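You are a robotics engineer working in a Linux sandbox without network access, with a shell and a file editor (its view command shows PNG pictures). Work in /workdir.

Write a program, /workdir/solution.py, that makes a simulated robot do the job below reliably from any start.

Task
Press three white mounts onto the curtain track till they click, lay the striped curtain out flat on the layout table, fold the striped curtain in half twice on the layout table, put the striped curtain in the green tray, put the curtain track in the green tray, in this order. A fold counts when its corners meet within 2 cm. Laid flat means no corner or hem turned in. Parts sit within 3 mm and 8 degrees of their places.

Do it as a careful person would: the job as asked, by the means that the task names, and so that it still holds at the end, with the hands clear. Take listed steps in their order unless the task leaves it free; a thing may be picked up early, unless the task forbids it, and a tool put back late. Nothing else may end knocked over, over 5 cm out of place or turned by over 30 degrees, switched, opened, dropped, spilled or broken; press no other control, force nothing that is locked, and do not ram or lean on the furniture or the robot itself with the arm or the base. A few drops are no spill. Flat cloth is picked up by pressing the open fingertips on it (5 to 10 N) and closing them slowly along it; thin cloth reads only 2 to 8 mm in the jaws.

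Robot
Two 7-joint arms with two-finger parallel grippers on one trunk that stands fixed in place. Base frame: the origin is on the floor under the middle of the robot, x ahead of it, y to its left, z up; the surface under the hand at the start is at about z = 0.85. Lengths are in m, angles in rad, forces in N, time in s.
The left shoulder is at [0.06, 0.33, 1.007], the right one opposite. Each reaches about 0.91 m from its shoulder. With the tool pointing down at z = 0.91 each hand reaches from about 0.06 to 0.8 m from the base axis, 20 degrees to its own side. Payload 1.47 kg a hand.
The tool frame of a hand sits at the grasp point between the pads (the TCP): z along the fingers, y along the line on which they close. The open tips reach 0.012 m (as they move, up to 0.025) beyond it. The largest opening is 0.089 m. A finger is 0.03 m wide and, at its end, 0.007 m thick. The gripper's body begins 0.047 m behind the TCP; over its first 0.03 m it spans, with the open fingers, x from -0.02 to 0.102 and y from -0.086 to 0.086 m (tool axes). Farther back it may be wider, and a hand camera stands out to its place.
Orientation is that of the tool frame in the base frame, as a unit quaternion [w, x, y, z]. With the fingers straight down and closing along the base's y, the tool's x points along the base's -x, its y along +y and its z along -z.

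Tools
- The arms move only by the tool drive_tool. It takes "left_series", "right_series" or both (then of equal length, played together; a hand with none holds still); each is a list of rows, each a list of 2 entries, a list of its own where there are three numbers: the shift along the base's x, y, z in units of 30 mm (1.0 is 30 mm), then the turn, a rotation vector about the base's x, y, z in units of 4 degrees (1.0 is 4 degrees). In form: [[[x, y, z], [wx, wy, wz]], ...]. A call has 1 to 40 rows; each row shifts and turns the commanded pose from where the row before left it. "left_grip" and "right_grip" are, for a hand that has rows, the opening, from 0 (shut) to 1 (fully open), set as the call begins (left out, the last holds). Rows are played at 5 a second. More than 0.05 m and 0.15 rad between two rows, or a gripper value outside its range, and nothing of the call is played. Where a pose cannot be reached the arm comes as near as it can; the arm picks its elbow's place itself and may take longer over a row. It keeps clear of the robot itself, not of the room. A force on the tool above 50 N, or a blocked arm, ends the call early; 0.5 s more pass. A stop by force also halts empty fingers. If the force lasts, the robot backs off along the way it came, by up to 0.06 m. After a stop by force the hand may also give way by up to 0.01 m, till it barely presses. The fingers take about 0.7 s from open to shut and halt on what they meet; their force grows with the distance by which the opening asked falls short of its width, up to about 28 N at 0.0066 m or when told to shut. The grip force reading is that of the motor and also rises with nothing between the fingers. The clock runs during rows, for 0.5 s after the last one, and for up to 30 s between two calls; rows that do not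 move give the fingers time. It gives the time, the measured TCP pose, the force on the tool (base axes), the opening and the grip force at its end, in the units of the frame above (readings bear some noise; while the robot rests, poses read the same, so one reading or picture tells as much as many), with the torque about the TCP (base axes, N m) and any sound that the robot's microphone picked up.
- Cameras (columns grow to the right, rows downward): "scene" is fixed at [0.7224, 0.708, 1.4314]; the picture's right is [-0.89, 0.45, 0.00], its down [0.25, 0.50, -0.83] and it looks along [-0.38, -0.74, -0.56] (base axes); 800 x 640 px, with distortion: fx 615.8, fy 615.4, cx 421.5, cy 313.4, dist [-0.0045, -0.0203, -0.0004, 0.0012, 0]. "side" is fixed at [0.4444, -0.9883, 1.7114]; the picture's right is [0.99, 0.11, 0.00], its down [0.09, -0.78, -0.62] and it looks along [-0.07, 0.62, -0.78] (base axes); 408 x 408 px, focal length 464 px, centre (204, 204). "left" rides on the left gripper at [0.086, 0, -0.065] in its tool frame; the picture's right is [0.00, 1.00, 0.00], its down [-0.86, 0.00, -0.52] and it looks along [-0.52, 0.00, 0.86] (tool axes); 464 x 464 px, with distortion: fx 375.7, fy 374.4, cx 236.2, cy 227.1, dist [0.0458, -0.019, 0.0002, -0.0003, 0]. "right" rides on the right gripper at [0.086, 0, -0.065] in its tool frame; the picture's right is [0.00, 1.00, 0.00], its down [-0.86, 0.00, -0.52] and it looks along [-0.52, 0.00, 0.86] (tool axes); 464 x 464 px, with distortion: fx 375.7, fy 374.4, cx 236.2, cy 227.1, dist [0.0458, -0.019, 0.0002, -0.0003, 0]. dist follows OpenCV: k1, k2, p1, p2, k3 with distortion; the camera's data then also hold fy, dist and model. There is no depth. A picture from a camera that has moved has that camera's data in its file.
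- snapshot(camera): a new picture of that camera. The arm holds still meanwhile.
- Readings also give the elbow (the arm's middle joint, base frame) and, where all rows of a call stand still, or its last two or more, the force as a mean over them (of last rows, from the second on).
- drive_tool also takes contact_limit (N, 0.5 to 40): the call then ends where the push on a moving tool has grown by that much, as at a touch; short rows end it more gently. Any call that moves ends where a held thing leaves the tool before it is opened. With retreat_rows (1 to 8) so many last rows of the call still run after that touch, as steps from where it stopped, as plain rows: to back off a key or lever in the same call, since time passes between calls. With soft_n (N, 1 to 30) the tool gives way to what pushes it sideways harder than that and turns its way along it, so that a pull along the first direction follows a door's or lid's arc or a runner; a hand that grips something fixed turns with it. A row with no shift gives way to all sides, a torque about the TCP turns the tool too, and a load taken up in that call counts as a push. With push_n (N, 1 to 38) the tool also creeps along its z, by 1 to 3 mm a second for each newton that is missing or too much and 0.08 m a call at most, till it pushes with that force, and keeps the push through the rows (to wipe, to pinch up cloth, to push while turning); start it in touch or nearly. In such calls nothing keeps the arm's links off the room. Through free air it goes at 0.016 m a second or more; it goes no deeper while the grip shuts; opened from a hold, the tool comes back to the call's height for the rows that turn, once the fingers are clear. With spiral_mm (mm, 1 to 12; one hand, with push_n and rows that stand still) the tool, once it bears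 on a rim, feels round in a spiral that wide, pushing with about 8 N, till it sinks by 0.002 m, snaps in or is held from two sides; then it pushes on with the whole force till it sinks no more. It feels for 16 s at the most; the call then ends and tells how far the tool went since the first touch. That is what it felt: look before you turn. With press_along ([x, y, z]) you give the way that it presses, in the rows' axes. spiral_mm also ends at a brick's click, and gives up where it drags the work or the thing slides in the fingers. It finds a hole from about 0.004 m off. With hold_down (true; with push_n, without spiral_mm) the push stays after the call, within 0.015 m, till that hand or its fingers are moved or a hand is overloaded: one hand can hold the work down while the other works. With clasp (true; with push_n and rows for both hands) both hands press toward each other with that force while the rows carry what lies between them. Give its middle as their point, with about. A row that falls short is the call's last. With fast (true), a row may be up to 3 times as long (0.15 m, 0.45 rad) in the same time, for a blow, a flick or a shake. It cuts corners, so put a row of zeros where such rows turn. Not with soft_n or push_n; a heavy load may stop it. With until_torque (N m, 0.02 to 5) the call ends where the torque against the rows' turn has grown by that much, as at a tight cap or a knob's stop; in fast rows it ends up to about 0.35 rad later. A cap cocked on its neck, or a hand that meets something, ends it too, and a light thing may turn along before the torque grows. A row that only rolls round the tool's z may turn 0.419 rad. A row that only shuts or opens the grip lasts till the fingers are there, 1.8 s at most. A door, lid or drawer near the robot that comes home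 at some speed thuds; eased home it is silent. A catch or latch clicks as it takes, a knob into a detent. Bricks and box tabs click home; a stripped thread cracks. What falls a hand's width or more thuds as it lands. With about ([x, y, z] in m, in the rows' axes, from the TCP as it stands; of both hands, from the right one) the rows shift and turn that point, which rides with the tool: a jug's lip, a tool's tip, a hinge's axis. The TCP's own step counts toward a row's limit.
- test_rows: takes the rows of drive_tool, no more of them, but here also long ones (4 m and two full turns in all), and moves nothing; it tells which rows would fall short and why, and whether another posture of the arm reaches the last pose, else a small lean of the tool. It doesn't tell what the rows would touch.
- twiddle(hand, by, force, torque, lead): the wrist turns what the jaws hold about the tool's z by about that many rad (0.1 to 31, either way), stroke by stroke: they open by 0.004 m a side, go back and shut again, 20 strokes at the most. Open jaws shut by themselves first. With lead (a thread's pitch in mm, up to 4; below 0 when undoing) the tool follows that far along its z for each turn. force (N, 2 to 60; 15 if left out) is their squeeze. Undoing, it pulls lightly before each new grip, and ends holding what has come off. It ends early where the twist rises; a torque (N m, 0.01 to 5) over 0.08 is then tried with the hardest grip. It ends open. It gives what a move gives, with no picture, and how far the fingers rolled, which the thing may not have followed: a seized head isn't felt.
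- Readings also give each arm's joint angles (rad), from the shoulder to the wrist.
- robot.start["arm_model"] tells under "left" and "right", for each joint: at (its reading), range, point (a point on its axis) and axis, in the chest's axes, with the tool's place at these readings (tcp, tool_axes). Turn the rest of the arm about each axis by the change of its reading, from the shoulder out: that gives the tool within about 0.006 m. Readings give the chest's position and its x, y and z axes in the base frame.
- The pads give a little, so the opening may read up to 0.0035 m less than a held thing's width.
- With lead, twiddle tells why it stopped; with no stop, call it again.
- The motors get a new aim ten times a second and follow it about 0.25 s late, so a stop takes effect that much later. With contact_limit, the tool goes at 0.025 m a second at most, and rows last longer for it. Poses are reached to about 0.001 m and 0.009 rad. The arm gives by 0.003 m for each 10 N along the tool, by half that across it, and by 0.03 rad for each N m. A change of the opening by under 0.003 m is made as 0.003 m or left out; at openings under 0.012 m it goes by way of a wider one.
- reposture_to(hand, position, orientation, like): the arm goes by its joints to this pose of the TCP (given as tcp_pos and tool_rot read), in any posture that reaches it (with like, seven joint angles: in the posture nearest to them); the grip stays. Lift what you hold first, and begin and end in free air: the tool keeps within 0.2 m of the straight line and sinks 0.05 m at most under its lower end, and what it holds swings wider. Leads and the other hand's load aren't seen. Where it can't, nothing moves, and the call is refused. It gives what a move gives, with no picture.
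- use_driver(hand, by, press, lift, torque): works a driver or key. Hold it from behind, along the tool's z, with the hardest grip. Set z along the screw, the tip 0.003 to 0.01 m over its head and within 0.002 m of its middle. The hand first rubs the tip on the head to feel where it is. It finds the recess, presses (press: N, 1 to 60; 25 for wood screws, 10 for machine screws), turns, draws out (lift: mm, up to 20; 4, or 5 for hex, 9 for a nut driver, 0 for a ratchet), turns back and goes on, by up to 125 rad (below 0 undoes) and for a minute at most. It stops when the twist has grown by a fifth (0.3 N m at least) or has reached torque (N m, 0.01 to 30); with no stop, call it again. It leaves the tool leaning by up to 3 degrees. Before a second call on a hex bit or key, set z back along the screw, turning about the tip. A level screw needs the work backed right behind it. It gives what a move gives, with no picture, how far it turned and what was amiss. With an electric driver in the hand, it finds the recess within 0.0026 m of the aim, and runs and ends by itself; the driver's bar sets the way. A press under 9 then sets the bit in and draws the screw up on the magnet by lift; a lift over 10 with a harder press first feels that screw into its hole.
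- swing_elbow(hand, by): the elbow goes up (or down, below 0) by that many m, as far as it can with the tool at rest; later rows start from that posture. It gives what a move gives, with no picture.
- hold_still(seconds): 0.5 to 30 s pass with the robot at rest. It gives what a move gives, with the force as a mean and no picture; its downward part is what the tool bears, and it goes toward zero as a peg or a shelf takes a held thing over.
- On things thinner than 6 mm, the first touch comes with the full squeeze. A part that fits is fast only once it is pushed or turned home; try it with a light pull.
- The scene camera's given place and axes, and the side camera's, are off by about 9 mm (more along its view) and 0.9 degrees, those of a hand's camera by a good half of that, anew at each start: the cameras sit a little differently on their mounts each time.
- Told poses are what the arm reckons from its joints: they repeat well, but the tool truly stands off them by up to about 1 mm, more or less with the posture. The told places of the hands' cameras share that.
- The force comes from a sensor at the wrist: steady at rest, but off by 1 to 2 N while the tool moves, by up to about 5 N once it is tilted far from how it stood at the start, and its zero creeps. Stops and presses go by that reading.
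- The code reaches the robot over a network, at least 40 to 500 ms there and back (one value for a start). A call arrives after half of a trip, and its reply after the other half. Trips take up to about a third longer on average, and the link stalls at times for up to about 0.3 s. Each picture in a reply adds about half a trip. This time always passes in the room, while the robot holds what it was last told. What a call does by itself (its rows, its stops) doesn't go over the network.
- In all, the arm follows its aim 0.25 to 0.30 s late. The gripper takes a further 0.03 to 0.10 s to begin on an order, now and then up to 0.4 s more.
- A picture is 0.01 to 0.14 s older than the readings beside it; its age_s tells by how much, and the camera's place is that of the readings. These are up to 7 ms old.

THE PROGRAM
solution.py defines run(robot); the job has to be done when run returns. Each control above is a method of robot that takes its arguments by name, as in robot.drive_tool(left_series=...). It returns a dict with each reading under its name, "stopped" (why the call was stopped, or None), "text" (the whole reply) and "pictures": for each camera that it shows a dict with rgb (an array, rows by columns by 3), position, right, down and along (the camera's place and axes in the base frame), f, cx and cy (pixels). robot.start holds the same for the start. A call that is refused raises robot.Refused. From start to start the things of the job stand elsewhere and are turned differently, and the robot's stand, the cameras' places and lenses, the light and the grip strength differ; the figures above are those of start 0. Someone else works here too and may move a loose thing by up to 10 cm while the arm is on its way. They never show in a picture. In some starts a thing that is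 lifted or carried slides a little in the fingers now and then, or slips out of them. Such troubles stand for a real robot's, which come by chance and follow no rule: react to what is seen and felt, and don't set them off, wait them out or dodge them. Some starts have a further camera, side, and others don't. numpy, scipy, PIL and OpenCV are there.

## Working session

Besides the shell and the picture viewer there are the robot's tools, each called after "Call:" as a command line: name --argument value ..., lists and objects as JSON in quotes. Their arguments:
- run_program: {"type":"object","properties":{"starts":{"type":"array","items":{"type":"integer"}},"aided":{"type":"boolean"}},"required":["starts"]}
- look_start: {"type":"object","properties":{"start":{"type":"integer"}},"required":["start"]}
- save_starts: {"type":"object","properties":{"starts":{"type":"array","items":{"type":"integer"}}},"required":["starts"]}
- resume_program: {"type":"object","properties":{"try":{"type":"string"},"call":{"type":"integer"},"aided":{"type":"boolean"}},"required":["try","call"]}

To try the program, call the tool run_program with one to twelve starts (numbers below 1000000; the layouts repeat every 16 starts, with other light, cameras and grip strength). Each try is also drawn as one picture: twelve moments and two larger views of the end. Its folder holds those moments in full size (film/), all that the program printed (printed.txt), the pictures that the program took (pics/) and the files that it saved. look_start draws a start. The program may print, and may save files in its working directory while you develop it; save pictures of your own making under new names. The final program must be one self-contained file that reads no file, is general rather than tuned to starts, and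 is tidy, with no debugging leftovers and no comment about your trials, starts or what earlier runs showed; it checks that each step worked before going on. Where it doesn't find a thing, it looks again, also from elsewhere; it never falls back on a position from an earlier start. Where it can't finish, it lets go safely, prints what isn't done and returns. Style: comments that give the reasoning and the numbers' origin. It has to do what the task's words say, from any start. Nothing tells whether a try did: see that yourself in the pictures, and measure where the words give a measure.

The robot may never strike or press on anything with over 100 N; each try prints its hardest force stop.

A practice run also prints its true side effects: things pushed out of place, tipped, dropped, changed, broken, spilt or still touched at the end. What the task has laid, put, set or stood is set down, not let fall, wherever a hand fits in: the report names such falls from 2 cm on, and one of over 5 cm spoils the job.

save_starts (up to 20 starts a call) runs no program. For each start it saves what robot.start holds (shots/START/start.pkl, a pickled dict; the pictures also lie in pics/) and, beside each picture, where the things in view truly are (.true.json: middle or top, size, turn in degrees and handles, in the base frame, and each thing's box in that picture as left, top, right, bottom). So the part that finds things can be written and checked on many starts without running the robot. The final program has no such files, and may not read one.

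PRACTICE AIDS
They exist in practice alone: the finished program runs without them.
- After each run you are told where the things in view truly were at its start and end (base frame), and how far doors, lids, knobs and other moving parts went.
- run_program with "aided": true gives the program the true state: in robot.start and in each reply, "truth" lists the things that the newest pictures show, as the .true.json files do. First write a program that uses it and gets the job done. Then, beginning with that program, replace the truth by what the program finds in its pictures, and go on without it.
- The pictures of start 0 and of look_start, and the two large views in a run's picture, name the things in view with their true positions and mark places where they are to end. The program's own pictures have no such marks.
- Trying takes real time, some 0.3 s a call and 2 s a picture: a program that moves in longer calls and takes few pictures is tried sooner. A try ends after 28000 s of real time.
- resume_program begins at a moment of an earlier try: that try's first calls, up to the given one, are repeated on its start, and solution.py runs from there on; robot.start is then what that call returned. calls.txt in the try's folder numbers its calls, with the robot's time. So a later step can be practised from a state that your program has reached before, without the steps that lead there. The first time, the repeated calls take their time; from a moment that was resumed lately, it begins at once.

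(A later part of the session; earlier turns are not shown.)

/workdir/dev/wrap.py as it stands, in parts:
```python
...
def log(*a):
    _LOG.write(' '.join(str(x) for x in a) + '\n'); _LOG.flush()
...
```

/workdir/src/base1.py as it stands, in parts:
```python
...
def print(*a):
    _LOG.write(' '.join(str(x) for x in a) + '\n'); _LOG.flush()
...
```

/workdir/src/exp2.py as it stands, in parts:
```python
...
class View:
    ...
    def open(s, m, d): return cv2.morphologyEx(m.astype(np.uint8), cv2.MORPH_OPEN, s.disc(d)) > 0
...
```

View /workdir/runs/082_start111/film.png

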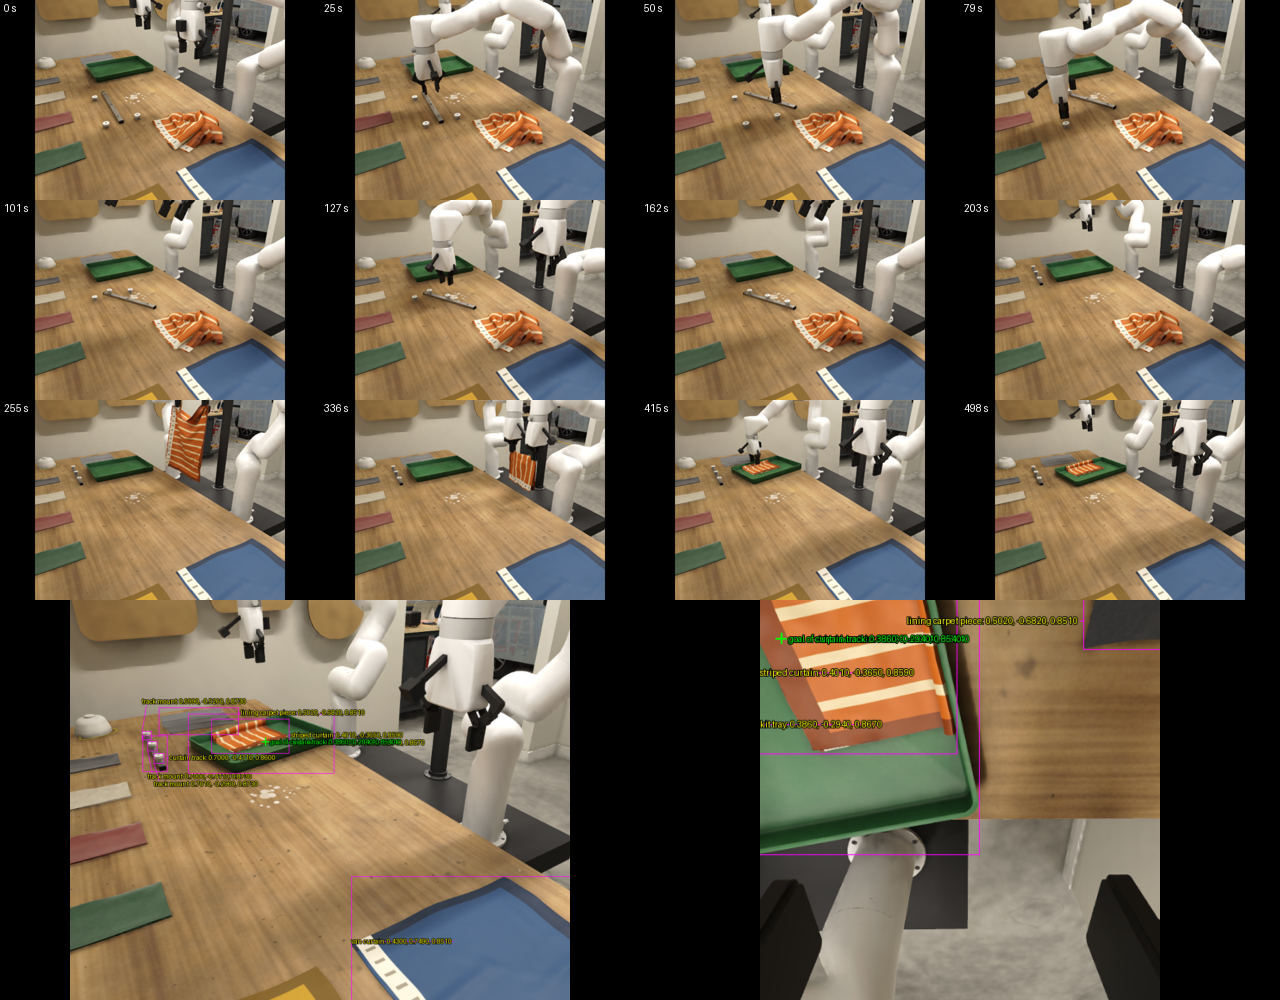

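```bash
cd /workdir/dev; for s in 101 108; do echo == $s; n=$(grep -n '^> tow' ../runs/082_start$s/log.txt | head -1 | cut -d: -f1); tail -n +$((n-8)) ../runs/082_start$s/log.txt | grep -v '^   J' | grep -v "snaps\|'fast'\|> find" | head -48 | cut -c1-200; done; grep -h -A14 '^> tow' ../runs/082_start1{00,03,04,05,09,10}/log.txt | grep -c . ; for s in 00 03 04 05 09 10; do grep '^< cloth' ../runs/082_start1$s/log.txt | tail -1 | cut -c1-130; grep '^< find_tray' ../runs/082_start1$s/log.txt | head -1; done
```

```text
== 101
< cloth flaw 0.202 0.129 0.0083 rag 0.006 box [[0.235, -0.141], [0.44, -0.138], [0.443, 0.033], [0.233, 0.033]] corners [([0.239, -0.14], 0, 0), ([0.44, -0.135], 0, 0), ([0.442, 0.033], 0, 0), ([0.233
< find_tray Tray(centre=array([ 0.387, -0.529]), angle=0.0)
> tow
> pinch
[214 drive r2 {} t=330 real 1]   | r [0.3375, -0.1357, 0.9446] F[0.3, 0.0, -0.4] w0.0396 gf0.1
[215 drive r3 {} t=331 real 4]   | r [0.3374, -0.1349, 0.8793] F[0.5, 0.3, -0.2] w0.0396 gf0.1
[216 drive r2 {'push_n': 7} t=332 real 10]   | r [0.3379, -0.1343, 0.8757] F[-0.2, -0.2, 4.6] w0.04 gf0.2
[217 drive r1 {'push_n': 7, 'right_grip': 0.34} t=334 real 11]   | r [0.3385, -0.1303, 0.8762] F[-0.6, 0.7, 6.6] w0.0304 gf0.7
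[218 drive r1 {'push_n': 7, 'right_grip': 0.22} t=335 real 13]   | r [0.3378, -0.1259, 0.8771] F[-0.1, -1.9, 7.0] w0.02 gf1.5
[219 drive r1 {'push_n': 7, 'right_grip': 0.11} t=336 real 12]   | r [0.3368, -0.1209, 0.8771] F[0.5, -1.9, 7.7] w0.012 gf4.3
[220 drive r1 {'push_n': 7, 'right_grip': 0.0} t=337 real 12]   | r [0.3372, -0.1149, 0.8764] F[0.5, -0.8, 6.5] w0.002 gf10.9
[221 drive r3 {} t=339 real 13]   | r [0.3355, -0.1151, 0.8811] F[0.3, 0.1, -0.5] w0.002 gf10.6
< pinch True
[222 drive r9 {} t=341 real 33]   | r [0.3652, -0.2633, 0.9902] F[0.0, 0.3, -0.9] w0.002 gf10.5
[223 drive r15 {} t=346 real 52]   | r [0.3871, -0.5677, 0.9897] F[0.3, 0.0, -1.1] w0.002 gf10.7
[224 drive r4 {} t=347 real 23]   | r [0.3867, -0.6193, 0.8944] F[0.3, -0.2, -0.5] w0.002 gf10.4
[225 drive r1 {'right_grip': 0.67} t=348 real 16]   | r [0.3867, -0.619, 0.8945] F[0.2, 0.0, -0.8] w0.0601 gf0.0
[226 drive r2 {} t=350 real 2]  
> look
< cloth flaw 0.208 0.135 0.0159 rag 0.011 box [[0.269, -0.616], [0.471, -0.665], [0.51, -0.505], [0.32, -0.444]] corners [([0.285, -0.623], 0, 0), ([0.466, -0.665], 0, 0), ([0.504, -0.503], 0, 0), ([0
< find_tray Tray(centre=array([ 0.385, -0.53 ]), angle=0.0)
< find_tray Tray(centre=array([ 0.386, -0.529]), angle=0.0)
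> tow
> pinch
[234 drive r2 {} t=362 real 1]   | r [0.3703, -0.6359, 0.9454] F[-0.2, -0.2, -0.7] w0.04 gf0.1
[235 drive r3 {} t=364 real 5]   | r [0.3735, -0.6436, 0.8991] F[-5.4, -3.2, 28.0] w0.0433 gf6.6
[236 drive r2 {'push_n': 7} t=365 real 9]   | r [0.3748, -0.6386, 0.9002] F[2.1, -0.6, 14.4] w0.0407 gf2.2
[237 drive r1 {'push_n': 7, 'right_grip': 0.34} t=366 real 8]   | r [0.3701, -0.6329, 0.9018] F[-0.7, -2.2, 12.7] w0.0308 gf2.2
[238 drive r1 {'push_n': 7, 'right_grip': 0.22} t=368 real 6]   | r [0.3725, -0.6265, 0.9024] F[-1.0, -3.4, 10.1] w0.0204 gf2.2
[239 drive r1 {'push_n': 7, 'right_grip': 0.11} t=368 real 8]   | r [0.3745, -0.621, 0.9021] F[-1.2, -2.8, 8.1] w0.0092 gf1.3
[240 drive r1 {'push_n': 7, 'right_grip': 0.0} t=370 real 8]   | r [0.3749, -0.6164, 0.9012] F[-1.1, -3.6, 6.8] w0.0 gf20.2
[241 drive r3 {} t=371 real 2]   | r [0.3747, -0.6137, 0.9043] F[0.2, 0.0, -1.0] w0.0 gf20.1
[242 drive r1 {} t=372 real 1]   | r [0.3744, -0.6138, 0.9348] F[0.0, -0.1, -0.8] w0.0 gf20.6
[243 drive r2 {'right_grip': 0.54} t=373 real 1]   | r [0.3707, -0.6355, 0.909] F[0.7, -0.4, -0.8] w0.048 gf0.2
[244 drive r2 {} t=374 real 4]   | r [0.3711, -0.6374, 0.8787] F[0.4, 0.2, -1.0] w0.048 gf0.1
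[245 drive r2 {'push_n': 10} t=375 real 4]   | r [0.3713, -0.6375, 0.8764] F[-2.1, 2.6, 11.2] w0.0491 gf3.4
[246 drive r1 {'push_n': 10, 'right_grip': 0.4} t=377 real 12]   | r [0.3747, -0.6296, 0.8762] F[1.5, 2.4, 8.9] w0.0377 gf2.3
[247 drive r1 {'push_n': 10, 'right_grip': 0.27} t=377 real 9]   | r [0.3724, -0.6273, 0.8765] F[0.3, -2.2, 8.1] w0.028 gf16.1
[248 drive r1 {'push_n': 10, 'right_grip': 0.13} t=379 real 19] stopped in row 1 (right hand): the held thing left the tool; the commanded pose is now the  | l [0.3303, 0.4497, 1.1005] F[-0.2, 0.0, 0.
[249 drive r1 {'push_n': 10, 'right_grip': 0.0} t=380 real 9]   | r [0.3767, -0.6126, 0.8785] F[-0.3, -0.5, -0.9] w0.0028 gf25.2
[250 drive r3 {} t=381 real 3]   | r [0.376, -0.6131, 0.8859] F[-0.5, 0.1, -4.6] w0.0028 gf25.2
< pinch True
[251 drive r12 {} t=384 real 6]   | r [0.3749, -0.4787, 0.9904] F[0.6, -0.4, -5.0] w0.0032 gf25.6
[252 drive r26 {} t=390 real 12]   | r [0.3864, -0.5697, 0.944] F[0.9, -0.5, -4.7] w0.0032 gf25.2
[253 drive r3 {} t=391 real 14]   | r [0.3858, -0.6186, 0.8968] F[-0.5, 1.2, 0.8] w0.0032 gf25.6
[254 drive r1 {'right_grip': 0.67} t=392 real 9]   | r [0.3855, -0.6179, 0.8951] F[-0.3, -0.2, -1.2] w0.0596 gf0.1
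[255 drive r2 {} t=394 real 8]  
> look
== 108
< cloth flaw 0.200 0.127 0.0102 rag 0.006 box [[0.234, -0.146], [0.441, -0.143], [0.447, 0.027], [0.236, 0.032]] corners [([0.237, -0.144], 0, 0), ([0.436, -0.14], 0, 0), ([0.443, 0.025], 0, 0), ([0.2
< find_tray Tray(centre=array([ 0.385, -0.582]), angle=0.0)
> tow
> pinch
[258 drive r2 {} t=414 real 1]   | r [0.3377, -0.1406, 0.9455] F[0.1, 0.2, 0.0] w0.0404 gf0.1
[259 drive r3 {} t=415 real 3]   | r [0.3382, -0.1412, 0.8782] F[0.3, -0.2, -0.3] w0.0404 gf0.0
[260 drive r2 {'push_n': 7} t=417 real 7]   | r [0.3386, -0.1399, 0.8761] F[-0.5, 0.6, 6.4] w0.0408 gf0.7
[261 drive r1 {'push_n': 7, 'right_grip': 0.34} t=418 real 7]   | r [0.3388, -0.136, 0.877] F[1.7, 0.4, 6.5] w0.0304 gf0.9
[262 drive r1 {'push_n': 7, 'right_grip': 0.22} t=419 real 12]   | r [0.3369, -0.1306, 0.8775] F[0.2, -1.2, 8.8] w0.0184 gf1.2
[263 drive r1 {'push_n': 7, 'right_grip': 0.11} t=421 real 10]   | r [0.3369, -0.127, 0.8779] F[0.3, -2.4, 8.9] w0.01 gf2.3
[264 drive r1 {'push_n': 7, 'right_grip': 0.0} t=422 real 7]   | r [0.3364, -0.12, 0.8773] F[0.6, -2.3, 6.5] w0.002 gf5.8
[265 drive r3 {} t=423 real 10]   | r [0.3348, -0.1199, 0.8816] F[-0.2, -0.1, -0.2] w0.002 gf5.8
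< pinch True
[266 drive r9 {} t=426 real 22]   | r [0.3645, -0.2948, 0.9903] F[0.3, 0.1, -0.6] w0.002 gf5.6
[267 drive r18 {} t=430 real 42]   | r [0.3851, -0.6224, 0.9907] F[0.1, -0.1, -0.3] w0.002 gf6.0
[268 drive r4 {} t=432 real 15]   | r [0.3847, -0.6723, 0.8949] F[0.4, 0.0, -0.2] w0.002 gf6.0
[269 drive r1 {'right_grip': 0.67} t=433 real 6]   | r [0.3848, -0.6718, 0.8949] F[0.0, 0.0, -0.3] w0.06 gf0.1
[270 drive r2 {} t=434 real 1]  
> look
< cloth flaw 0.210 0.137 0.0219 rag 0.009 box [[0.275, -0.674], [0.476, -0.691], [0.501, -0.53], [0.309, -0.488]] corners [([0.289, -0.677], 0, 0), ([0.47, -0.693], 0, 0), ([0.495, -0.532], 0, 0), ([0
< find_tray Tray(centre=array([ 0.385, -0.581]), angle=0.0)
< find_tray Tray(centre=array([ 0.385, -0.582]), angle=0.0)
> into_tray
> move_track Track(centre=array([ 0.385, -0.488]), angle=0.0) 0.854
[280 drive r2 {} t=450 real 2]   | r [0.6213, -0.3724, 0.9588] F[0.3, -0.1, -0.4] w0.0416 gf0.1
> take right Pose(p=array([ 0.6223, -0.3724,  0.8785]), yaw=-4.507135163021947, lean=array([-0.,  0.])) 0.018 0.042
[282 drive r3 {} t=452 real 1]   | r [0.622, -0.3727, 0.9136] F[0.3, -0.1, -0.1] w0.0416 gf0.1
[283 drive r1 {'contact_limit': 6, 'right_grip': 0.47} t=454 real 2]   | r [0.6216, -0.3723, 0.8777] F[0.3, 0.1, -0.3] w0.0416 gf0.0
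[284 drive r2 {'right_grip': 0.0} t=456 real 2]   | r [0.6221, -0.3724, 0.8787] F[0.1, 0.0, 0.1] w0.018 gf28.4
< take True
[285 drive r15 {} t=460 real 7]   | r [0.3478, -0.4874, 0.9285] F[0.0, 0.1, -1.2] w0.018 gf27.8
[286 drive r1 {} t=460 real 3]   | r [0.3468, -0.4883, 0.8946] F[-0.2, 0.1, -1.2] w0.018 gf28.1
[287 drive r1 {'contact_limit': 4} t=462 real 9] stopped in row 1 (right hand): the force on the tool changed by as much as was asked; the   | l [0.3299, 0.4502, 1.0997] F[0.7, 0.4, 0.2] w0.042 gf0.1 
[288 drive r1 {'right_grip': 0.36} t=463 real 4]   | r [0.3471, -0.488, 0.8838] F[-0.2, -0.1, -0.3] w0.032 gf0.1
[289 drive r2 {} t=464 real 5]   | r [0.3468, -0.488, 0.9334] F[0.1, 0.4, -0.2] w0.032 gf0.0
[290 drive r1 {} t=465 real 1]  
END cpu 20.909494151
95
< cloth flaw 0.201 0.128 0.0048 rag 0.003 box [[0.336, -0.608], [0.542, -0.611], [0.547, -0.441], [0.338, -0.439]] corners [([0.33
< find_tray Tray(centre=array([ 0.436, -0.483]), angle=0.0)
< cloth flaw 0.203 0.130 0.0033 rag 0.002 box [[0.389, -0.602], [0.593, -0.6], [0.592, -0.43], [0.386, -0.435]] corners [([0.392, 
< find_tray Tray(centre=array([ 0.486, -0.48 ]), angle=0.0)
< cloth flaw 0.203 0.130 0.0059 rag 0.004 box [[0.339, -0.507], [0.543, -0.505], [0.542, -0.338], [0.336, -0.34]] corners [([0.342
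< find_tray Tray(centre=array([ 0.437, -0.382]), angle=8.159782246449449e-08)
< cloth flaw 0.202 0.129 0.0053 rag 0.004 box [[0.281, -0.509], [0.486, -0.51], [0.489, -0.343], [0.282, -0.342]] corners [([0.288
< find_tray Tray(centre=array([ 0.384, -0.38 ]), angle=0.0)
< cloth flaw 0.205 0.132 0.0082 rag 0.005 box [[0.334, -0.6], [0.537, -0.608], [0.545, -0.441], [0.337, -0.435]] corners [([0.339,
< find_tray Tray(centre=array([ 0.435, -0.482]), angle=0.0)
< cloth flaw inf inf inf rag inf box [[0.379, -0.537], [0.584, -0.55], [0.594, -0.385], [0.389, -0.372]] corners [([0.389, -0.535]
< find_tray Tray(centre=array([ 0.486, -0.429]), angle=0.0)
```

```bash
cd /workdir/dev; for s in 102 106 110 108 101 105; do echo == $s; python3 ls.py 082_start$s | sed -n '/> lay_flat/,$p' | grep -v '> pinch' | sed 's/ box.*//' | tr '\n' ';' | sed 's/< cloth flaw/F/g' | cut -c1-2600; echo; done; grep -h "stopped in" ../runs/082_start107/log.txt | grep -v "changed by as" | head -3 | cut -c1-400
```

```text
== 102
148 > lay_flat;150 F .206 .133 .0463 rag .021;150 > drag;166 F .145 .110 .1598 rag .019;166 > lay;194 < lay True;196 F .008 .126 .2076 rag .004;196 F .008 .126 .2076 rag .004;204 F .006 .125 .2006 rag .004;204 > fold 0;220 F .123 .004 .1311 rag .002;220 > fold .12;235 < pinch False;237 F .122 .005 .1258 rag .003;237 > fold .12;253 F .200 .127 .0133 rag .009;255 F .201 .128 .0121 rag .008;255 > unfold;273 > lay_flat;275 F .227 .154 .0746 rag .022;275 > drag;289 F .204 .103 .0762 rag .029;289 > lay;308 < lay True;310 F .180 .159 .1977 rag .035;310 > swivel;317 F .287 .171 .2978 rag .048;317 > lay;336 < lay True;338 F .054 .132 .2000 rag .026;338 > swivel;345 F .136 .049 .1088 rag .024;345 > lay;364 < lay True;368 F .026 .123 .1985 rag .017;368 > swivel;375 F .127 .045 .0926 rag .026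;375 > lay;394 < lay True;397 F .022 .122 .2002 rag .014;397 F .022 .122 .2002 rag .014;405 F .017 .125 .2017 rag .012;405 > fold 0;421 F .130 .014 .1287 rag .010;421 > fold .12;436 < pinch False;438 F .138 .030 .1282 rag .020;438 > fold .12;453 < pinch False;455 F .139 .028 .1295 rag .019;455 > fold .12;470 < pinch False;472 F .136 .030 .1200 rag .018;472 > fold .12;488 F .199 .126 .0185 rag .012;490 F .199 .126 .0161 rag .011;490 > unfold;508 > lay_flat;510 F .115 .066 .1244 rag .039;510 > lay;529 < lay True;531 F .022 .130 .1990 rag .014;531 > swivel;538 F .152 .079 .1122 rag .020;538 > drag;552 F .124 .073 .2004 rag .013;552 > swivel;562 F .206 .133 .1264 rag .016;562 > lay;581 < lay True;583 F .051 .117 .1953 rag .016;583 > swivel;593 F .129 .056 .1127 rag .018;593 > drag;607 F .106 .082 .2087 rag .016;607 > lay;626 < lay True;628 F .021 .121 .2014 rag .014;628 F .021 .121 .2014 rag .014;636 F .021 .127 .1999 rag .014;636 > fold 0;654 F .124 .013 .1283 rag .009;654 > fold .12;669 < pinch False;671 F .128 .041 .0952 rag .021;671 > unfold;690 END cpu 41.6700;

== 106
121 > lay_flat;123 F .185 .098 .0614 rag .029;123 > drag;139 F .168 .115 .1423 rag .030;139 > lay;158 < lay True;163 F .012 .124 .2062 rag .008;163 F .012 .124 .2062 rag .008;172 F .008 .127 .2068 rag .004;172 > fold 0;188 F .120 .005 .1284 rag .003;188 > fold .12;203 < pinch False;205 F .123 .007 .1280 rag .005;205 > fold .12;221 F .196 .123 .0154 rag .010;223 F .198 .125 .0248 rag .017;223 > unfold;241 > lay_flat;243 F .215 .142 .0259 rag .009;243 > lay;258 < lay False;260 F .236 .163 .0358 rag .010;260 > swivel;267 F .249 .176 .0493 rag .012;267 > drag;283 F .255 .182 .0546 rag .010;283 > swivel;293 F .213 .140 .0208 rag .012;293 > drag;309 F .274 .201 .0744 rag .022;309 > swivel;317 F .264 .191 .0637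 rag .021;317 > drag;333 F .230 .157 .0472 rag .019;333 > swivel;340 F .245 .172 .0448 rag .017;340 > drag;355 END cpu 24.4542;

== 110
125 > lay_flat;127 F .206 .133 .0465 rag .021;127 > drag;143 F .146 .122 .1605 rag .017;143 > lay;162 < lay True;166 F .007 .126 .2050 rag .004;166 F .007 .126 .2050 rag .004;174 F .009 .128 .2029 rag .004;174 > fold 0;190 F .121 .003 .1289 rag .002;190 > fold .12;205 < pinch False;207 F .123 .031 .1128 rag .003;207 > fold .12;222 < pinch False;224 F .122 .044 .0950 rag .005;224 > unfold;242 > lay_flat;245 F .129 .045 .1076 rag .011;245 > lay;264 < lay True;268 F .006 .125 .2036 rag .003;268 F .006 .125 .2036 rag .003;276 F .008 .127 .1996 rag .003;276 > fold 0;292 F .120 .004 .1277 rag .003;292 > fold .12;309 < pinch False;311 F .122 .007 .1250 rag .004;311 > fold .12;326 < pinch False;328 F .121 .012 .1219 rag .003;328 > fold .12;343 < pinch False;345 F .120 .016 .1191 rag .007;345 > fold .12;360 < pinch False;362 F .120 .022 .1170 rag .005;362 > unfold;380 > lay_flat;382 F .134 .061 .1306 rag .030;382 > lay;401 < lay True;403 F .055 .143 .1825 rag .019;403 > swivel;410 F .136 .056 .1125 rag .024;410 > lay;429 < lay True;435 F .008 .125 .2080 rag .003;435 F .008 .125 .2080 rag .003;443 F .009 .128 .2069 rag .003;443 > fold 0;459 F .120 .003 .1274 rag .002;459 > fold .12;475 F .211 .138 .0254 rag .017;477 F .201 .128 .0043 rag .003;479 < find_tray Tray(centre=[ .486 -.429] .0;479 > tow;495 F inf inf inf rag inf;497 < find_tray Tray(centre=[ .487 -.429] .0;499 < find_tray Tray(centre=[ .487 -.429] .0;499 > into_tray;501 > move_track [ .487 -.335] .0 .854;504 > take right [ .7408 -.4456 .8785] yaw=-4.7014 .018 .042;517 END cpu 30.5249;

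== 108
122 > lay_flat;124 F .204 .131 .0471 rag .021;124 > drag;140 F .162 .109 .1618 rag .017;140 > lay;159 < lay True;161 F .010 .125 .2103 rag .004;161 F .010 .125 .2103 rag .004;169 F .008 .127 .2031 rag .004;169 > fold 0;185 F .121 .005 .1299 rag .003;185 > fold .12;200 < pinch False;202 F .123 .013 .1262 rag .005;202 > fold .12;217 < pinch False;219 F .121 .024 .1308 rag .009;219 > fold .12;234 < pinch False;236 F .122 .019 .1268 rag .008;236 > fold .12;252 F .201 .128 .0114 rag .008;254 F .200 .127 .0102 rag .006;256 < find_tray Tray(centre=[ .385 -.582] .0;256 > tow;272 F .210 .137 .0219 rag .009;274 < find_tray Tray(centre=[ .385 -.581] .0;276 < find_tray Tray(centre=[ .385 -.582] .0;276 > into_tray;278 > move_track [ .385 -.488] .0 .854;281 > take right [ .6223 -.3724 .8785] yaw=-4.5071 .018 .042;293 END cpu 20.9094;

== 101
125 > lay_flat;127 F .187 .114 .0589 rag .030;127 > drag;145 F .113 .142 .1809 rag .023;145 > lay;164 < lay True;168 F .012 .126 .2115 rag .004;168 F .012 .126 .2115 rag .004;176 F .008 .125 .2034 rag .006;176 > fold 0;192 F .121 .006 .1283 rag .004;192 > fold .12;208 F .202 .129 .0077 rag .005;210 F .202 .129 .0083 rag .006;212 < find_tray Tray(centre=[ .387 -.529] .0;212 > tow;228 F .208 .135 .0159 rag .011;230 < find_tray Tray(centre=[ .385 -.53 ] .0;232 < find_tray Tray(centre=[ .386 -.529] .0;232 > tow; [248 drive r1 {push_n: 10 g: .13} t=379] STOP r the held thing left the tool; the commanded pose is now the | r [.376 -.6187 .879] F[-.5 .8 .6] w.0125 gf0.1;257 F .198 .125 .0165 rag .010;259 < find_tray Tray(centre=[ .484  -.5208] -.6049;261 < find_tray Tray(centre=[ .4839 -.5211] -.6044;261 > into_tray;263 > move_track [ .5373 -.4437] -.6044 .854;266 > take right [ .6634 -.3502 .8785] yaw=-4.6222 .018 .042;277 > move_track [ .5373 -.4437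] -.6044 .854;280 > take right [ .6769 -.5048 .8785] yaw=-3.8364 .018 .042;285 < take False;288 > move_track [ .5373 -.4437] -.6044 .854;291 > take right [ .6795 -.5098 .881 ] yaw=-3.8266 [-.1549 .1265] .018 .042;298 < take False;301 > move_track [ .5373 -.4437] -.6044 .854;304 > take right [ .6693 -.5008 .8822] yaw=-3.8110 [ .2745 -.2172] .018 .042;308 < take False;311 > move_track [ .5373 -.4437] -.6044 .854;314 > take right [ .7026 -.5322 .8785] yaw=-3.8102 .018 .042;318 < take False;321 > move_track [ .5373 -.4437] -.6044 .854;324 > take right [ .6049 -.4536 .8829] yaw=-3.8106 [ .3922 -.3101] .018 .042;328 < take False;331 > move_track [ .5373 -.4437] -.6044 .854;334 > take right [ .5893 -.4407 .881 ] yaw=-3.8108 [-.1569 .1241] .018 .042;338 < take False;341 > move_track [ .5373 -.4437] -.6044 .854;344 > take right [ .5783 -.4326 .8822] yaw=-3.8100 [ .2747 -.2169] .018 .042;349 < take False;351 END cpu 30.6362;

== 105
124 > lay_flat;126 F .227 .148 .0907 rag .022;126 > drag;142 F .168 .103 .1367 rag .021;142 > swivel;149 F .202 .129 .1125 rag .024;149 > lay;168 < lay True;170 F .149 .122 .1610 rag .029;170 > swivel;177 F .143 .123 .1623 rag .022;177 > lay;196 < lay True;198 F .010 .127 .2038 rag .007;198 F .010 .127 .2038 rag .007;206 F .010 .129 .2030 rag .006;206 > fold 0;222 F .121 .006 .1330 rag .003;222 > fold .12;238 F .202 .129 .0051 rag .003;240 F .202 .129 .0046 rag .003;242 < find_tray Tray(centre=[ .384 -.38 ] .0;242 > tow;258 F .202 .129 .0053 rag .004;260 < find_tray Tray(centre=[ .384 -.38 ] .0;262 < find_tray None;269 < find_tray Tray(centre=[ .384 -.38 ] .0;269 > into_tray;271 > move_track [ .384 -.286] .0 .854;274 > take right [ .6407 -.4458 .8785] yaw=-4.7083 .018 .042;286 END cpu 20.9020;

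[218 drive l25 r25 {} t=315 real 102] stopped in row 20 (right hand): the force on the tool passed its limit at 50 N (the readin stops so far: 1, the hardest at 50 N | l [0.276, 0.1818, 1.0524] F[-1.0, 0.3, 1.8] w0.0027 gf27.9 | r [0.2281, 0.0206, 1.0528] F[-1.0, 0.9, 0.9] w0.0041 gf27.8
[260 drive r3 {} t=382 real 16] stopped in row 3 (right hand): the held thing left the tool; the commanded pose is now the stops so far: 1, the hardest at 50 N | l [0.3295, 0.4496, 1.1002] F[-0.1, -0.3, 0.3] w0.0888 gf0.1 | r [0.485, -0.6183, 0.8945] F[-0.2, -0.1, -1.8] w0.0057 gf27.9
```

```bash
cd /workdir/dev; cat > pp.py <<'E'
import sys, re, ast, glob, numpy as np
rows = []
for run in sys.argv[2:]:
  for f in sorted(glob.glob(f'/workdir/runs/{run}_start*/log.txt')):
    st = None; cur = None; n = 0
    for l in open(f):
        if l.startswith(('> fold', '> tow', '> lay\n', '> drag', '> unfold')): st = l[2:].strip(); n += st == sys.argv[1]
        if l.startswith('> pinch'): cur = []
        if l.startswith('[') and cur is not None:
            d = {h: (np.array(ast.literal_eval(p)) * 1000, ast.literal_eval(F), float(w) * 1000, float(g)) for h, p, F, w, g in re.findall(r'\| ([lr]) (\[[^\]]*\]) F(\[[^\]]*\]) w([\d.]+) gf([\d.]+)', l)}
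            if 'push_n' in l or (cur and len(cur) == 5): cur.append(d)
        if l.startswith('< pinch'):
            if st == sys.argv[1] and len(cur) >= 6 and 'r' in cur[5]:
                c = [d['r'] for d in cur[:6]]
                print(f.split('/')[-2].replace('_start', '.'), n, 'x%.0f' % c[0][0][0], 'z', ' '.join('%.1f' % (q[0][2] - 870) for q in c[:5]), 'Fy', ' '.join('%4.1f' % q[1][1] for q in c[:5]), 'Fz', ' '.join('%4.1f' % q[1][2] for q in c[:5]), 'gf', ' '.join('%4.1f' % q[3] for q in c[1:]), 'w', ' '.join('%.1f' % q[2] for q in c[1:]), '| L %.1f %.0f' % cur[5]['l'][2:] if 'l' in cur[5] else '', l.split()[-1][0])
            cur = None
E
python3 pp.py "fold 0.12" 081 082; echo; python3 pp.py "tow" 082 | cut -c1-200;  echo; python3 pp.py "fold 0" 082 | sed 's/.* w / w /'; grep -n "force\|FORCE\|shares\|SHARES" var2[0-9].py | cut -c1-210 | head -30; head -3 ../runs/082_start110/calls.txt
```

```text
081.36 1 x284 z 4.7 6.1 6.9 6.9 6.5 Fy -1.4 -2.6 -2.7 -1.6 -2.1 Fz  5.3  9.3  9.3  7.0  5.9 gf  1.4  0.9  1.6 27.7 28.1 w 35.2 23.2 11.2 2.9 2.9 | L 3.2 4 F
081.36 2 x282 z 4.6 6.1 6.6 6.9 6.8 Fy -1.1 -1.8 -2.5 -1.7 -1.9 Fz  4.1  9.2  9.0  7.3  7.2 gf  1.0  0.1  2.3  7.8  5.9 w 35.2 23.9 11.6 4.4 3.6 | L 2.9 28 T
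081.36 3 x285 z 4.8 5.9 6.2 6.4 6.2 Fy -0.9 -1.9 -2.4 -2.0 -1.6 Fz  3.7  7.9  7.8  7.7  5.9 gf  1.2  0.6  3.6 27.2 27.4 w 33.3 23.6 11.6 3.2 3.2 | L 3.2 27 T
081.40 1 x282 z 5.2 6.2 6.7 6.9 6.6 Fy -0.9 -2.1 -2.5 -1.8 -1.5 Fz  3.7  9.1  9.2  6.0  6.4 gf  1.3  1.2  1.5 27.8 27.7 w 36.0 23.5 11.5 2.0 2.0 | L 2.7 28 F
081.40 2 x281 z 5.0 6.3 7.1 7.1 6.5 Fy -0.5 -2.7 -2.0 -1.9 -1.8 Fz  2.8  8.7  8.9  6.6  6.5 gf  0.6  1.0  0.6  2.9 28.0 w 36.7 24.8 12.5 4.0 2.7 | L 3.2 10 F
081.40 3 x282 z 4.5 6.2 6.7 6.9 6.5 Fy -0.5 -1.3 -2.3 -2.3 -1.6 Fz  2.5  9.1  8.8  8.7  6.4 gf  0.6  0.4  0.3 10.9 10.6 w 37.2 24.8 12.5 3.2 3.2 | L 3.2 8 T
081.40 4 x278 z 5.2 6.1 7.0 6.9 6.5 Fy -1.0 -2.5 -2.4 -1.4 -1.7 Fz  3.9  9.3  9.0  6.3  6.7 gf  1.8  1.0  1.7 11.8 11.6 w 35.5 23.5 11.2 2.0 2.0 | L 3.2 12 F
081.45 1 x284 z 5.0 6.2 6.8 6.6 6.5 Fy -0.8 -1.8 -2.4 -1.8 -2.0 Fz  4.3  7.6  9.0  6.6  7.1 gf  1.1  0.2  1.2  7.8  7.5 w 35.7 23.1 11.1 4.8 4.8 | L 3.6 8 T
081.46 1 x336 z 5.2 6.3 7.1 7.1 6.6 Fy -0.6 -1.9 -2.3 -2.1 -1.6 Fz  5.9  8.6  8.2  8.1  5.8 gf  1.1  0.8  2.0  7.3  7.2 w 35.2 23.2 11.6 4.0 4.0 | L 3.6 11 T
081.46 2 x334 z 5.4 6.4 7.2 7.0 6.7 Fy -0.4 -1.9 -2.1 -0.1 -1.7 Fz  3.5  7.2  8.7  6.7  8.0 gf  0.9  0.8  0.1  7.9  7.3 w 35.6 22.0 12.0 3.6 3.6 | L 3.2 6 T
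081.49 1 x286 z 5.0 6.5 7.1 7.0 6.7 Fy -0.5 -1.7 -1.7 -1.4 -1.1 Fz  4.3  9.0  9.0  6.7  6.5 gf  0.6  1.0  1.4 25.8 26.5 w 33.5 22.4 10.8 3.6 3.6 | L 2.7 26 T
081.56 1 x286 z 5.3 6.4 6.9 7.0 6.8 Fy -0.8 -1.3 -2.2 -2.3 -1.9 Fz  3.7  7.6  9.0  7.3  6.8 gf  1.8  0.6  1.4  3.8 23.2 w 35.1 24.2 11.7 2.7 2.0 | L 2.3 23 F
081.56 2 x286 z 5.1 6.2 7.0 6.9 6.5 Fy -0.1 -0.9 -1.4 -2.4 -2.1 Fz  2.9  8.4  7.8  8.3  6.7 gf  1.4  0.6  0.6  3.7  3.3 w 35.5 23.0 12.1 3.5 3.5 | L 3.1 5 T
081.58 1 x333 z 4.2 5.7 6.0 6.1 5.8 Fy -0.9 -1.7 -1.8 -1.8 -1.2 Fz  3.4  8.1  7.7  8.0  5.7 gf  1.2  0.4  1.5 27.7 28.0 w 35.2 21.1 12.1 3.5 3.5 | L 4.8 18 T
081.61 1 x286 z 5.0 6.2 6.8 6.8 6.4 Fy -0.3 -1.1 -1.3 -1.6 -1.9 Fz  3.5  8.1  7.4  7.9  8.0 gf  1.4  0.1  0.2  5.9  6.1 w 35.3 22.9 10.9 4.0 4.0 | L 3.1 12 T
081.62 1 x336 z 4.9 6.5 6.9 7.1 6.8 Fy -0.6 -1.6 -2.4 -1.8 -1.6 Fz  4.8  7.2  9.0  7.5  6.4 gf  1.1  0.9  1.7  3.3  3.8 w 33.6 23.5 12.0 3.2 3.2 | L 3.2 6 T
081.62 2 x333 z 5.3 6.5 6.9 6.9 6.7 Fy -0.2 -2.0 -1.9 -1.6 -1.2 Fz  2.4  8.3  8.0  8.0  6.4 gf  1.1  0.3  1.4 28.2 27.6 w 35.3 22.9 11.1 3.6 3.6 | L 4.4 8 T
081.63 1 x284 z 5.3 6.6 7.0 7.1 6.8 Fy -0.9 -2.4 -2.3 -2.1 -2.1 Fz  5.3  9.1  9.0  7.1  7.4 gf  0.9  0.8  1.8  8.6  8.5 w 34.8 22.4 11.2 3.2 3.2 | L 4.0 9 T
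081.63 2 x283 z 5.5 6.7 7.2 7.2 6.8 Fy -0.6 -1.9 -2.2 -1.6 -1.8 Fz  4.1  8.8  9.1  7.0  7.1 gf  1.1  1.0  1.6  6.6  6.9 w 34.4 22.4 11.2 2.5 2.5 | L 4.0 9 F
081.65 1 x286 z 5.2 6.2 6.7 6.9 6.6 Fy -0.6 -2.4 -2.0 -2.0 -2.2 Fz  3.5  9.6  9.1  7.5  7.8 gf  1.2  0.6  2.4 20.0 27.7 w 35.9 22.2 11.7 3.9 3.5 | L 3.5 10 T
081.66 1 x237 z 4.9 6.0 6.6 6.8 6.2 Fy -0.8 -0.2 -2.7 -1.6 -1.8 Fz  4.5  8.7  9.7  6.5  6.8 gf  2.0  0.5  2.1  8.4  8.0 w 35.1 22.4 11.2 3.9 3.9 | L 3.1 3 T
082.100 1 x289 z 4.9 6.5 6.8 6.9 6.4 Fy -0.8 -1.6 -1.5 -1.6 -1.8 Fz  4.8  9.4  7.7  7.4  6.6 gf  1.0  0.2  1.4  8.8  9.2 w 33.6 21.2 11.5 4.4 4.4 | L 3.6 6 T
082.101 1 x239 z 4.6 5.9 6.4 6.4 6.1 Fy  0.5 -2.1 -1.4 -0.8 -1.9 Fz  3.3  9.3  8.8  6.5  6.7 gf  1.3  0.9  2.4 16.5 28.0 w 35.1 23.7 9.9 4.1 3.6 | L 3.2 8 T
082.102 1 x235 z 5.1 6.0 6.7 6.7 6.3 Fy -0.6 -1.3 -2.5 -2.1 -2.0 Fz  3.0  7.6  9.3  7.5  6.6 gf  0.3  1.0  1.1  4.2  4.0 w 35.4 23.1 11.2 2.4 2.4 | L 3.7 8 F
082.102 2 x237 z 4.7 5.9 6.6 6.8 6.6 Fy -0.6 -2.3 -2.5 -1.6 -1.8 Fz  4.4  9.4  9.5  7.6  6.4 gf  1.6  0.5  0.8  5.3  4.7 w 37.1 24.8 12.2 4.1 4.1 | L 2.4 7 T
082.102 3 x233 z 4.9 6.3 6.8 6.7 6.4 Fy -0.2 -1.2 -1.7 -2.0 -1.1 Fz  3.8  7.7  7.8  8.1  5.8 gf  0.4  0.3  4.2 10.2  9.5 w 34.7 22.8 11.9 4.1 3.7 | L 8.2 19 F
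082.102 4 x233 z 4.7 6.1 6.7 6.9 6.6 Fy  0.0 -1.7 -1.8 -0.6 -1.6 Fz  3.0  9.3  8.3  8.2  6.4 gf  0.8  0.5  1.9 14.8 12.0 w 34.7 22.4 13.3 8.2 7.1 | L 2.7 8 F
082.102 5 x232 z 4.3 5.8 6.7 6.7 6.5 Fy  0.3 -0.7 -2.0 -1.0 -1.0 Fz  2.1  9.2  8.7  6.4  6.5 gf  1.2  0.5  2.9 27.6 27.5 w 38.1 26.5 11.6 2.7 2.7 | L 2.7 7 F
082.102 6 x231 z 4.0 5.5 6.4 6.7 6.3 Fy  0.4 -0.7 -1.8 -0.8 -1.2 Fz  0.7  7.4 10.3  8.0  5.6 gf  0.8  0.9  1.7  5.0  3.6 w 42.5 28.6 14.3 4.1 3.7 | L 2.7 13 T
082.102 7 x231 z 4.7 6.2 6.7 6.8 7.0 Fy -1.0 -2.4 -2.2 -2.7 -1.1 Fz  3.5  8.4  8.0  8.1  7.7 gf  1.2  0.4  2.4 28.5 28.0 w 33.3 23.5 11.9 2.0 2.0 | L 8.2 21 F
082.103 1 x334 z 5.2 6.2 6.9 6.7 6.6 Fy -0.7 -1.9 -1.0 -2.1 -1.7 Fz  3.2  7.7  7.9  7.7  6.9 gf  0.7  0.5  1.0 28.8 27.4 w 35.6 21.2 11.6 4.0 4.0 | L 3.6 7 T
082.104 1 x286 z 5.5 6.5 7.2 7.1 6.9 Fy -0.7 -2.0 -1.9 -1.8 -2.3 Fz  4.7  7.6  7.2  7.3  8.1 gf  0.6  0.3  2.7 28.4 27.5 w 34.8 22.5 11.2 3.5 3.5 | L 3.5 8 T
082.105 1 x237 z 5.3 6.5 7.0 6.8 6.6 Fy -0.1 -1.9 -0.9 -1.7 -0.3 Fz  3.8  8.6  7.8  7.9  5.7 gf  1.3  1.0  0.9  8.0  7.9 w 34.7 22.4 10.4 3.5 3.5 | L 3.5 4 T
082.106 1 x334 z 4.7 5.8 6.2 6.3 5.9 Fy  0.0 -0.2 -1.5 -1.8 -1.2 Fz  3.4  6.1  7.3  7.3  5.4 gf  1.7  0.8  1.0 28.5 28.6 w 33.9 21.6 12.0 1.9 1.9 | L 1.9 28 F
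082.106 2 x335 z 4.3 5.6 6.3 6.4 5.8 Fy -0.4 -1.5 -1.4 -1.1 -1.5 Fz  3.2  7.7  7.8  7.1  7.1 gf  0.2  0.9  2.0  4.9  5.6 w 35.5 23.2 12.0 3.2 3.2 | L 2.9 13 T
082.107 1 x336 z 5.2 6.4 7.1 6.9 6.7 Fy -0.9 -2.3 -2.5 -2.1 -1.8 Fz  4.2  8.6  8.3  7.7  6.5 gf  0.8  0.6  3.0 28.1 28.0 w 35.6 23.2 10.5 4.1 4.1 | L 2.7 28 T
082.108 1 x232 z 5.4 7.0 7.5 7.2 7.0 Fy -1.4 -1.6 -2.4 -1.7 -1.5 Fz  6.4  9.1  9.9  7.3  5.2 gf  1.4  0.8  2.1  4.7  3.9 w 34.0 22.0 11.6 2.4 2.4 | L 3.2 12 F
082.108 2 x230 z 5.1 6.6 7.3 7.6 7.1 Fy -0.8 -2.2 -2.3 -2.0 -1.2 Fz  4.9  9.0  8.8  7.1  7.0 gf  1.0  0.4  2.6 25.8 25.5 w 36.0 23.6 12.0 8.4 8.4 | L 8.4 19 F
082.108 3 x229 z 5.0 6.4 7.1 7.5 7.0 Fy -0.2 -2.3 -2.8 -1.2 -1.8 Fz  3.3  9.5  9.8  6.8  7.0 gf  1.3  0.2  3.1 28.5 28.0 w 38.0 24.8 12.0 2.8 2.8 | L 2.8 12 F
082.108 4 x228 z 4.2 6.1 7.2 7.5 7.0 Fy  0.0 -1.9 -2.3 -1.1 -2.2 Fz  1.2  9.7  9.5  7.4  7.3 gf  1.8  1.4  1.6 11.9 11.6 w 40.8 28.4 12.0 3.2 3.2 | L 2.8 12 T
082.109 1 x284 z 5.4 6.5 6.9 7.1 6.6 Fy -1.1 -2.3 -1.7 -1.0 -2.1 Fz  4.0  7.9  8.8  6.8  6.9 gf  0.9  0.1  2.1 27.8 27.4 w 34.4 22.0 10.0 3.6 3.6 | L 3.2 8 T
082.110 1 x335 z 5.9 6.9 7.8 7.5 7.1 Fy -0.8 -1.7 -1.2 -2.2 -1.5 Fz  5.0  8.4  7.5  7.8  6.0 gf  1.2  0.3  1.5 28.5 28.1 w 34.8 22.4 11.6 2.0 2.0 | L 3.6 10 F
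082.110 2 x330 z 5.7 6.7 7.5 7.7 7.6 Fy -1.1 -1.9 -1.1 -2.3 -1.9 Fz  4.7  7.4  9.2  8.5  7.8 gf  1.2  0.6  1.1 27.8 27.3 w 36.8 22.4 12.8 9.2 9.2 | L 4.0 7 F
082.110 3 x334 z 5.7 6.9 7.6 7.6 7.2 Fy -1.2 -2.2 -1.3 -1.2 -2.1 Fz  6.0  8.3  8.7  7.7  6.8 gf  1.1  0.4  1.8  3.5  3.4 w 35.2 23.6 11.6 2.4 2.4 | L 3.2 9 F
082.110 4 x333 z 5.4 7.0 7.5 7.5 7.2 Fy -1.4 -2.1 -2.7 -1.3 -2.0 Fz  4.5  7.6  9.9  7.0  8.1 gf  0.9  0.9  1.4  7.4  7.5 w 36.8 24.8 10.8 2.8 2.8 | L 4.4 6 F
082.110 5 x331 z 5.2 6.6 7.4 7.7 7.3 Fy -0.9 -1.9 -2.0 -1.0 -2.0 Fz  4.2  8.6  7.6  7.1  7.5 gf  0.7  0.9  2.1  3.2 27.8 w 39.2 26.0 13.2 4.0 2.8 | L 3.6 10 F
082.110 6 x328 z 4.4 6.0 7.4 7.6 7.1 Fy -0.2 -2.0 -1.6 -1.7 -2.2 Fz  1.5  8.8  8.9  7.5  7.3 gf  0.9  0.3  1.6 12.8 12.6 w 42.8 26.8 12.4 3.2 2.8 | L 7.6 25 F
082.110 7 x333 z 5.8 6.8 7.6 7.7 7.3 Fy -0.6 -2.2 -2.2 -2.0 -1.6 Fz  4.2  8.2  7.8  7.7  5.5 gf  1.1  0.1  1.9 27.7 28.4 w 35.2 23.2 12.0 3.6 3.6 | L 4.4 7 T
082.111 1 x285 z 5.7 7.1 7.5 7.4 7.3 Fy -1.2 -1.5 -2.0 -1.9 -1.8 Fz  4.4  8.1  9.1  7.1  6.9 gf  1.9  0.5  1.0 27.4 28.1 w 34.3 21.8 10.1 3.9 3.5 | L 3.1 12 T

082.100 1 x384 z 5.8 6.3 6.5 7.2 6.7 Fy  0.1  0.3 -0.5 -2.1 -1.3 Fz  5.8  5.8  6.8  8.4  7.3 gf  0.4  0.1  2.1 27.7 27.9 w 30.4 19.9 10.7 3.2 2.7  T
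082.101 1 x338 z 5.7 6.2 7.1 7.1 6.4 Fy -0.2  0.7 -1.9 -1.9 -0.8 Fz  4.6  6.6  7.0  7.7  6.5 gf  0.7  1.5  4.3 10.9 10.6 w 30.4 20.0 12.0 2.0 2.0  T
082.101 2 x375 z 30.2 31.8 32.4 32.1 31.2 Fy -0.6 -2.2 -3.4 -2.8 -3.6 Fz 14.4 12.7 10.1  8.1  6.8 gf  2.2  2.2  1.3 20.2 20.1 w 30.8 20.4 9.2 0.0 0.0  T
082.103 1 x440 z 6.1 6.5 6.8 7.3 6.7 Fy -0.1  0.0 -0.3 -2.1 -1.9 Fz  4.8  5.8  6.8  7.5  6.8 gf  0.1  0.2  4.9  6.8  6.0 w 30.4 18.4 10.8 4.0 4.0  T
082.104 1 x384 z 6.0 6.9 7.0 7.9 7.3 Fy -0.1  0.1  0.1 -2.0 -1.7 Fz  5.6  6.7  5.2  8.4  6.8 gf  0.7  0.5  8.1 27.8 28.5 w 30.0 20.5 9.5 3.2 2.7  T
082.105 1 x336 z 6.1 6.8 7.3 7.2 7.0 Fy  0.3  0.0  0.1 -1.8 -1.6 Fz  5.6  5.7  7.4  7.9  6.9 gf  0.3  0.1  5.0 28.0 28.1 w 30.1 17.6 9.1 3.2 2.9  T
082.107 1 x441 z 6.2 6.4 6.8 7.3 7.2 Fy -0.6 -0.1 -0.3 -2.3 -1.9 Fz  4.9  5.9  5.7  8.9  6.7 gf  0.2  0.1  6.7 27.8 27.9 w 30.5 20.8 9.2 3.2 3.2  T
082.107 2 x491 z 10.4 11.2 11.6 11.4 11.3 Fy  0.2 -1.8 -2.5 -2.3 -2.7 Fz  6.8  5.9  6.5  6.8  6.7 gf  1.7  2.2  3.5 27.7 27.2 w 31.3 20.8 11.1 5.7 5.7  T
082.107 3 x485 z 10.4 10.7 11.4 11.4 11.2 Fy -0.1 -0.3 -2.5 -3.3 -2.0 Fz  5.8  5.3  6.1  6.0  6.4 gf  0.3  0.9  2.6 28.0 28.0 w 30.5 20.8 10.5 5.7 5.7  T
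082.108 1 x339 z 6.1 7.0 7.5 7.9 7.3 Fy  0.6  0.4 -1.2 -2.4 -2.3 Fz  6.4  6.5  8.8  8.9  6.5 gf  0.9  1.2  2.3  5.8  5.8 w 30.4 18.4 10.0 2.0 2.0  T
082.109 1 x385 z 6.0 6.8 7.1 7.3 6.8 Fy  0.0  0.0 -1.5 -2.3 -1.6 Fz  5.1  6.6  6.7  7.4  6.9 gf  0.1  0.6  2.0 27.9 27.7 w 30.0 20.0 10.8 3.2 3.2  T
082.110 1 x436 z 6.2 7.0 7.2 7.8 7.5 Fy  0.1  0.0 -0.2 -2.5 -1.7 Fz  6.2  5.9  6.3  9.3  7.8 gf  0.4  0.7  2.6  7.9  7.4 w 30.4 20.0 10.8 4.0 3.6  T
082.111 1 x380 z 6.5 7.4 6.9 8.1 7.8 Fy -0.4 -0.3  0.0 -2.2 -2.6 Fz  6.4  6.7  6.6  9.4  7.5 gf  0.7  0.5  2.4 27.3 28.5 w 30.4 17.9 9.4 3.1 2.7  T
082.111 2 x440 z 11.0 11.4 12.3 12.4 12.1 Fy  0.1 -1.8 -2.3 -3.0 -2.6 Fz  5.9  7.3  8.5  7.5  7.7 gf  1.7  1.5  3.0 27.9 28.5 w 30.8 20.3 11.7 5.5 5.5  T
082.111 3 x433 z 11.0 11.3 12.3 12.0 11.8 Fy  0.0 -0.1 -3.0 -2.8 -2.6 Fz  6.7  5.8  7.9  7.3  6.1 gf  0.6  1.9  2.5 28.3 28.4 w 30.8 20.3 11.3 5.5 5.5  T

 w 27.3 17.6 7.1 2.1 2.1 | L 2.1 20 T
 w 27.6 17.6 7.6 2.0 2.0 | L 2.0 18 T
 w 27.2 17.7 7.1 2.0 2.0 | L 2.0 22 T
 w 27.2 17.3 8.8 2.0 2.0 | L 2.0 20 T
 w 27.5 17.7 7.5 2.0 2.0 | L 2.0 17 T
 w 27.2 17.6 7.2 2.0 2.0 | L 2.0 22 T
 w 27.5 18.0 8.0 2.0 2.0 | L 2.0 15 T
 w 27.2 17.3 7.2 1.9 1.9 | L 1.9 17 T
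 w 27.2 17.6 7.2 1.9 1.9 | L 1.9 17 T
 w 27.5 17.5 8.1 1.9 1.9 | L 1.9 28 T
 w 27.6 17.6 8.0 2.0 2.0 | L 2.0 21 T
 w 27.2 17.2 7.2 2.0 2.0 | L 2.0 19 T
 w 27.6 17.6 7.6 2.0 2.0 | L 2.0 18 T
 w 27.6 17.6 7.6 2.0 2.0 | L 2.0 20 T
 w 27.2 17.6 7.6 2.0 2.0 | L 2.0 12 T
 w 27.3 17.2 6.6 2.0 2.0 | L 2.0 16 T
var20.py:31:def stroke(arms, force, pin, back=0.06):
var20.py:40:    arms.move({'right': pose.up(0.004)}); arms.stay(['right'], rest=2, push_n=force)
var20.py:41:    arms.move({'right': arms.pose('right').shifted((0, 0.02))}, step=0.005, push_n=force)
var20.py:42:    arms.rise(0.92); report(f'stroke {force} {pin}', c)
var23.py:8:    global FORCED
var23.py:10:    if not FORCED and START % 3 == 0 and PROXY.clock < 330:
var23.py:11:        FORCED = True; self.swivel(cloth); cloth = _lay_flat(self); print(' flaw %.3f' % cloth.flaw(), end='; ')
var23.py:25:    global LIMIT, FORCED
var23.py:26:    LIMIT, FORCED = 540, False
var24.py:2:def pinch(self, pinches, forces=(7, 10, 10), shut=0.0):
var24.py:5:    force = forces[0]; opening = max(p.opening for p in todo.values())
var24.py:8:    arms.move(poses, step=0.03); arms.stay(todo, rest=2, push_n=force)
var24.py:9:    self.work_jaws(todo, (0.75, 0.5, 0.25, (SHUT if len(todo) == 2 else 0) / opening), force)
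var24.py:11:    print('w', [round(arms.width(h) * 1000, 1) for h in todo], [arms.readings[h + '_grip_force'] for h in todo], end=' ')
1 0.2 s snapshot
2 0.6 s snapshot
3 2.7 s drive_tool
```

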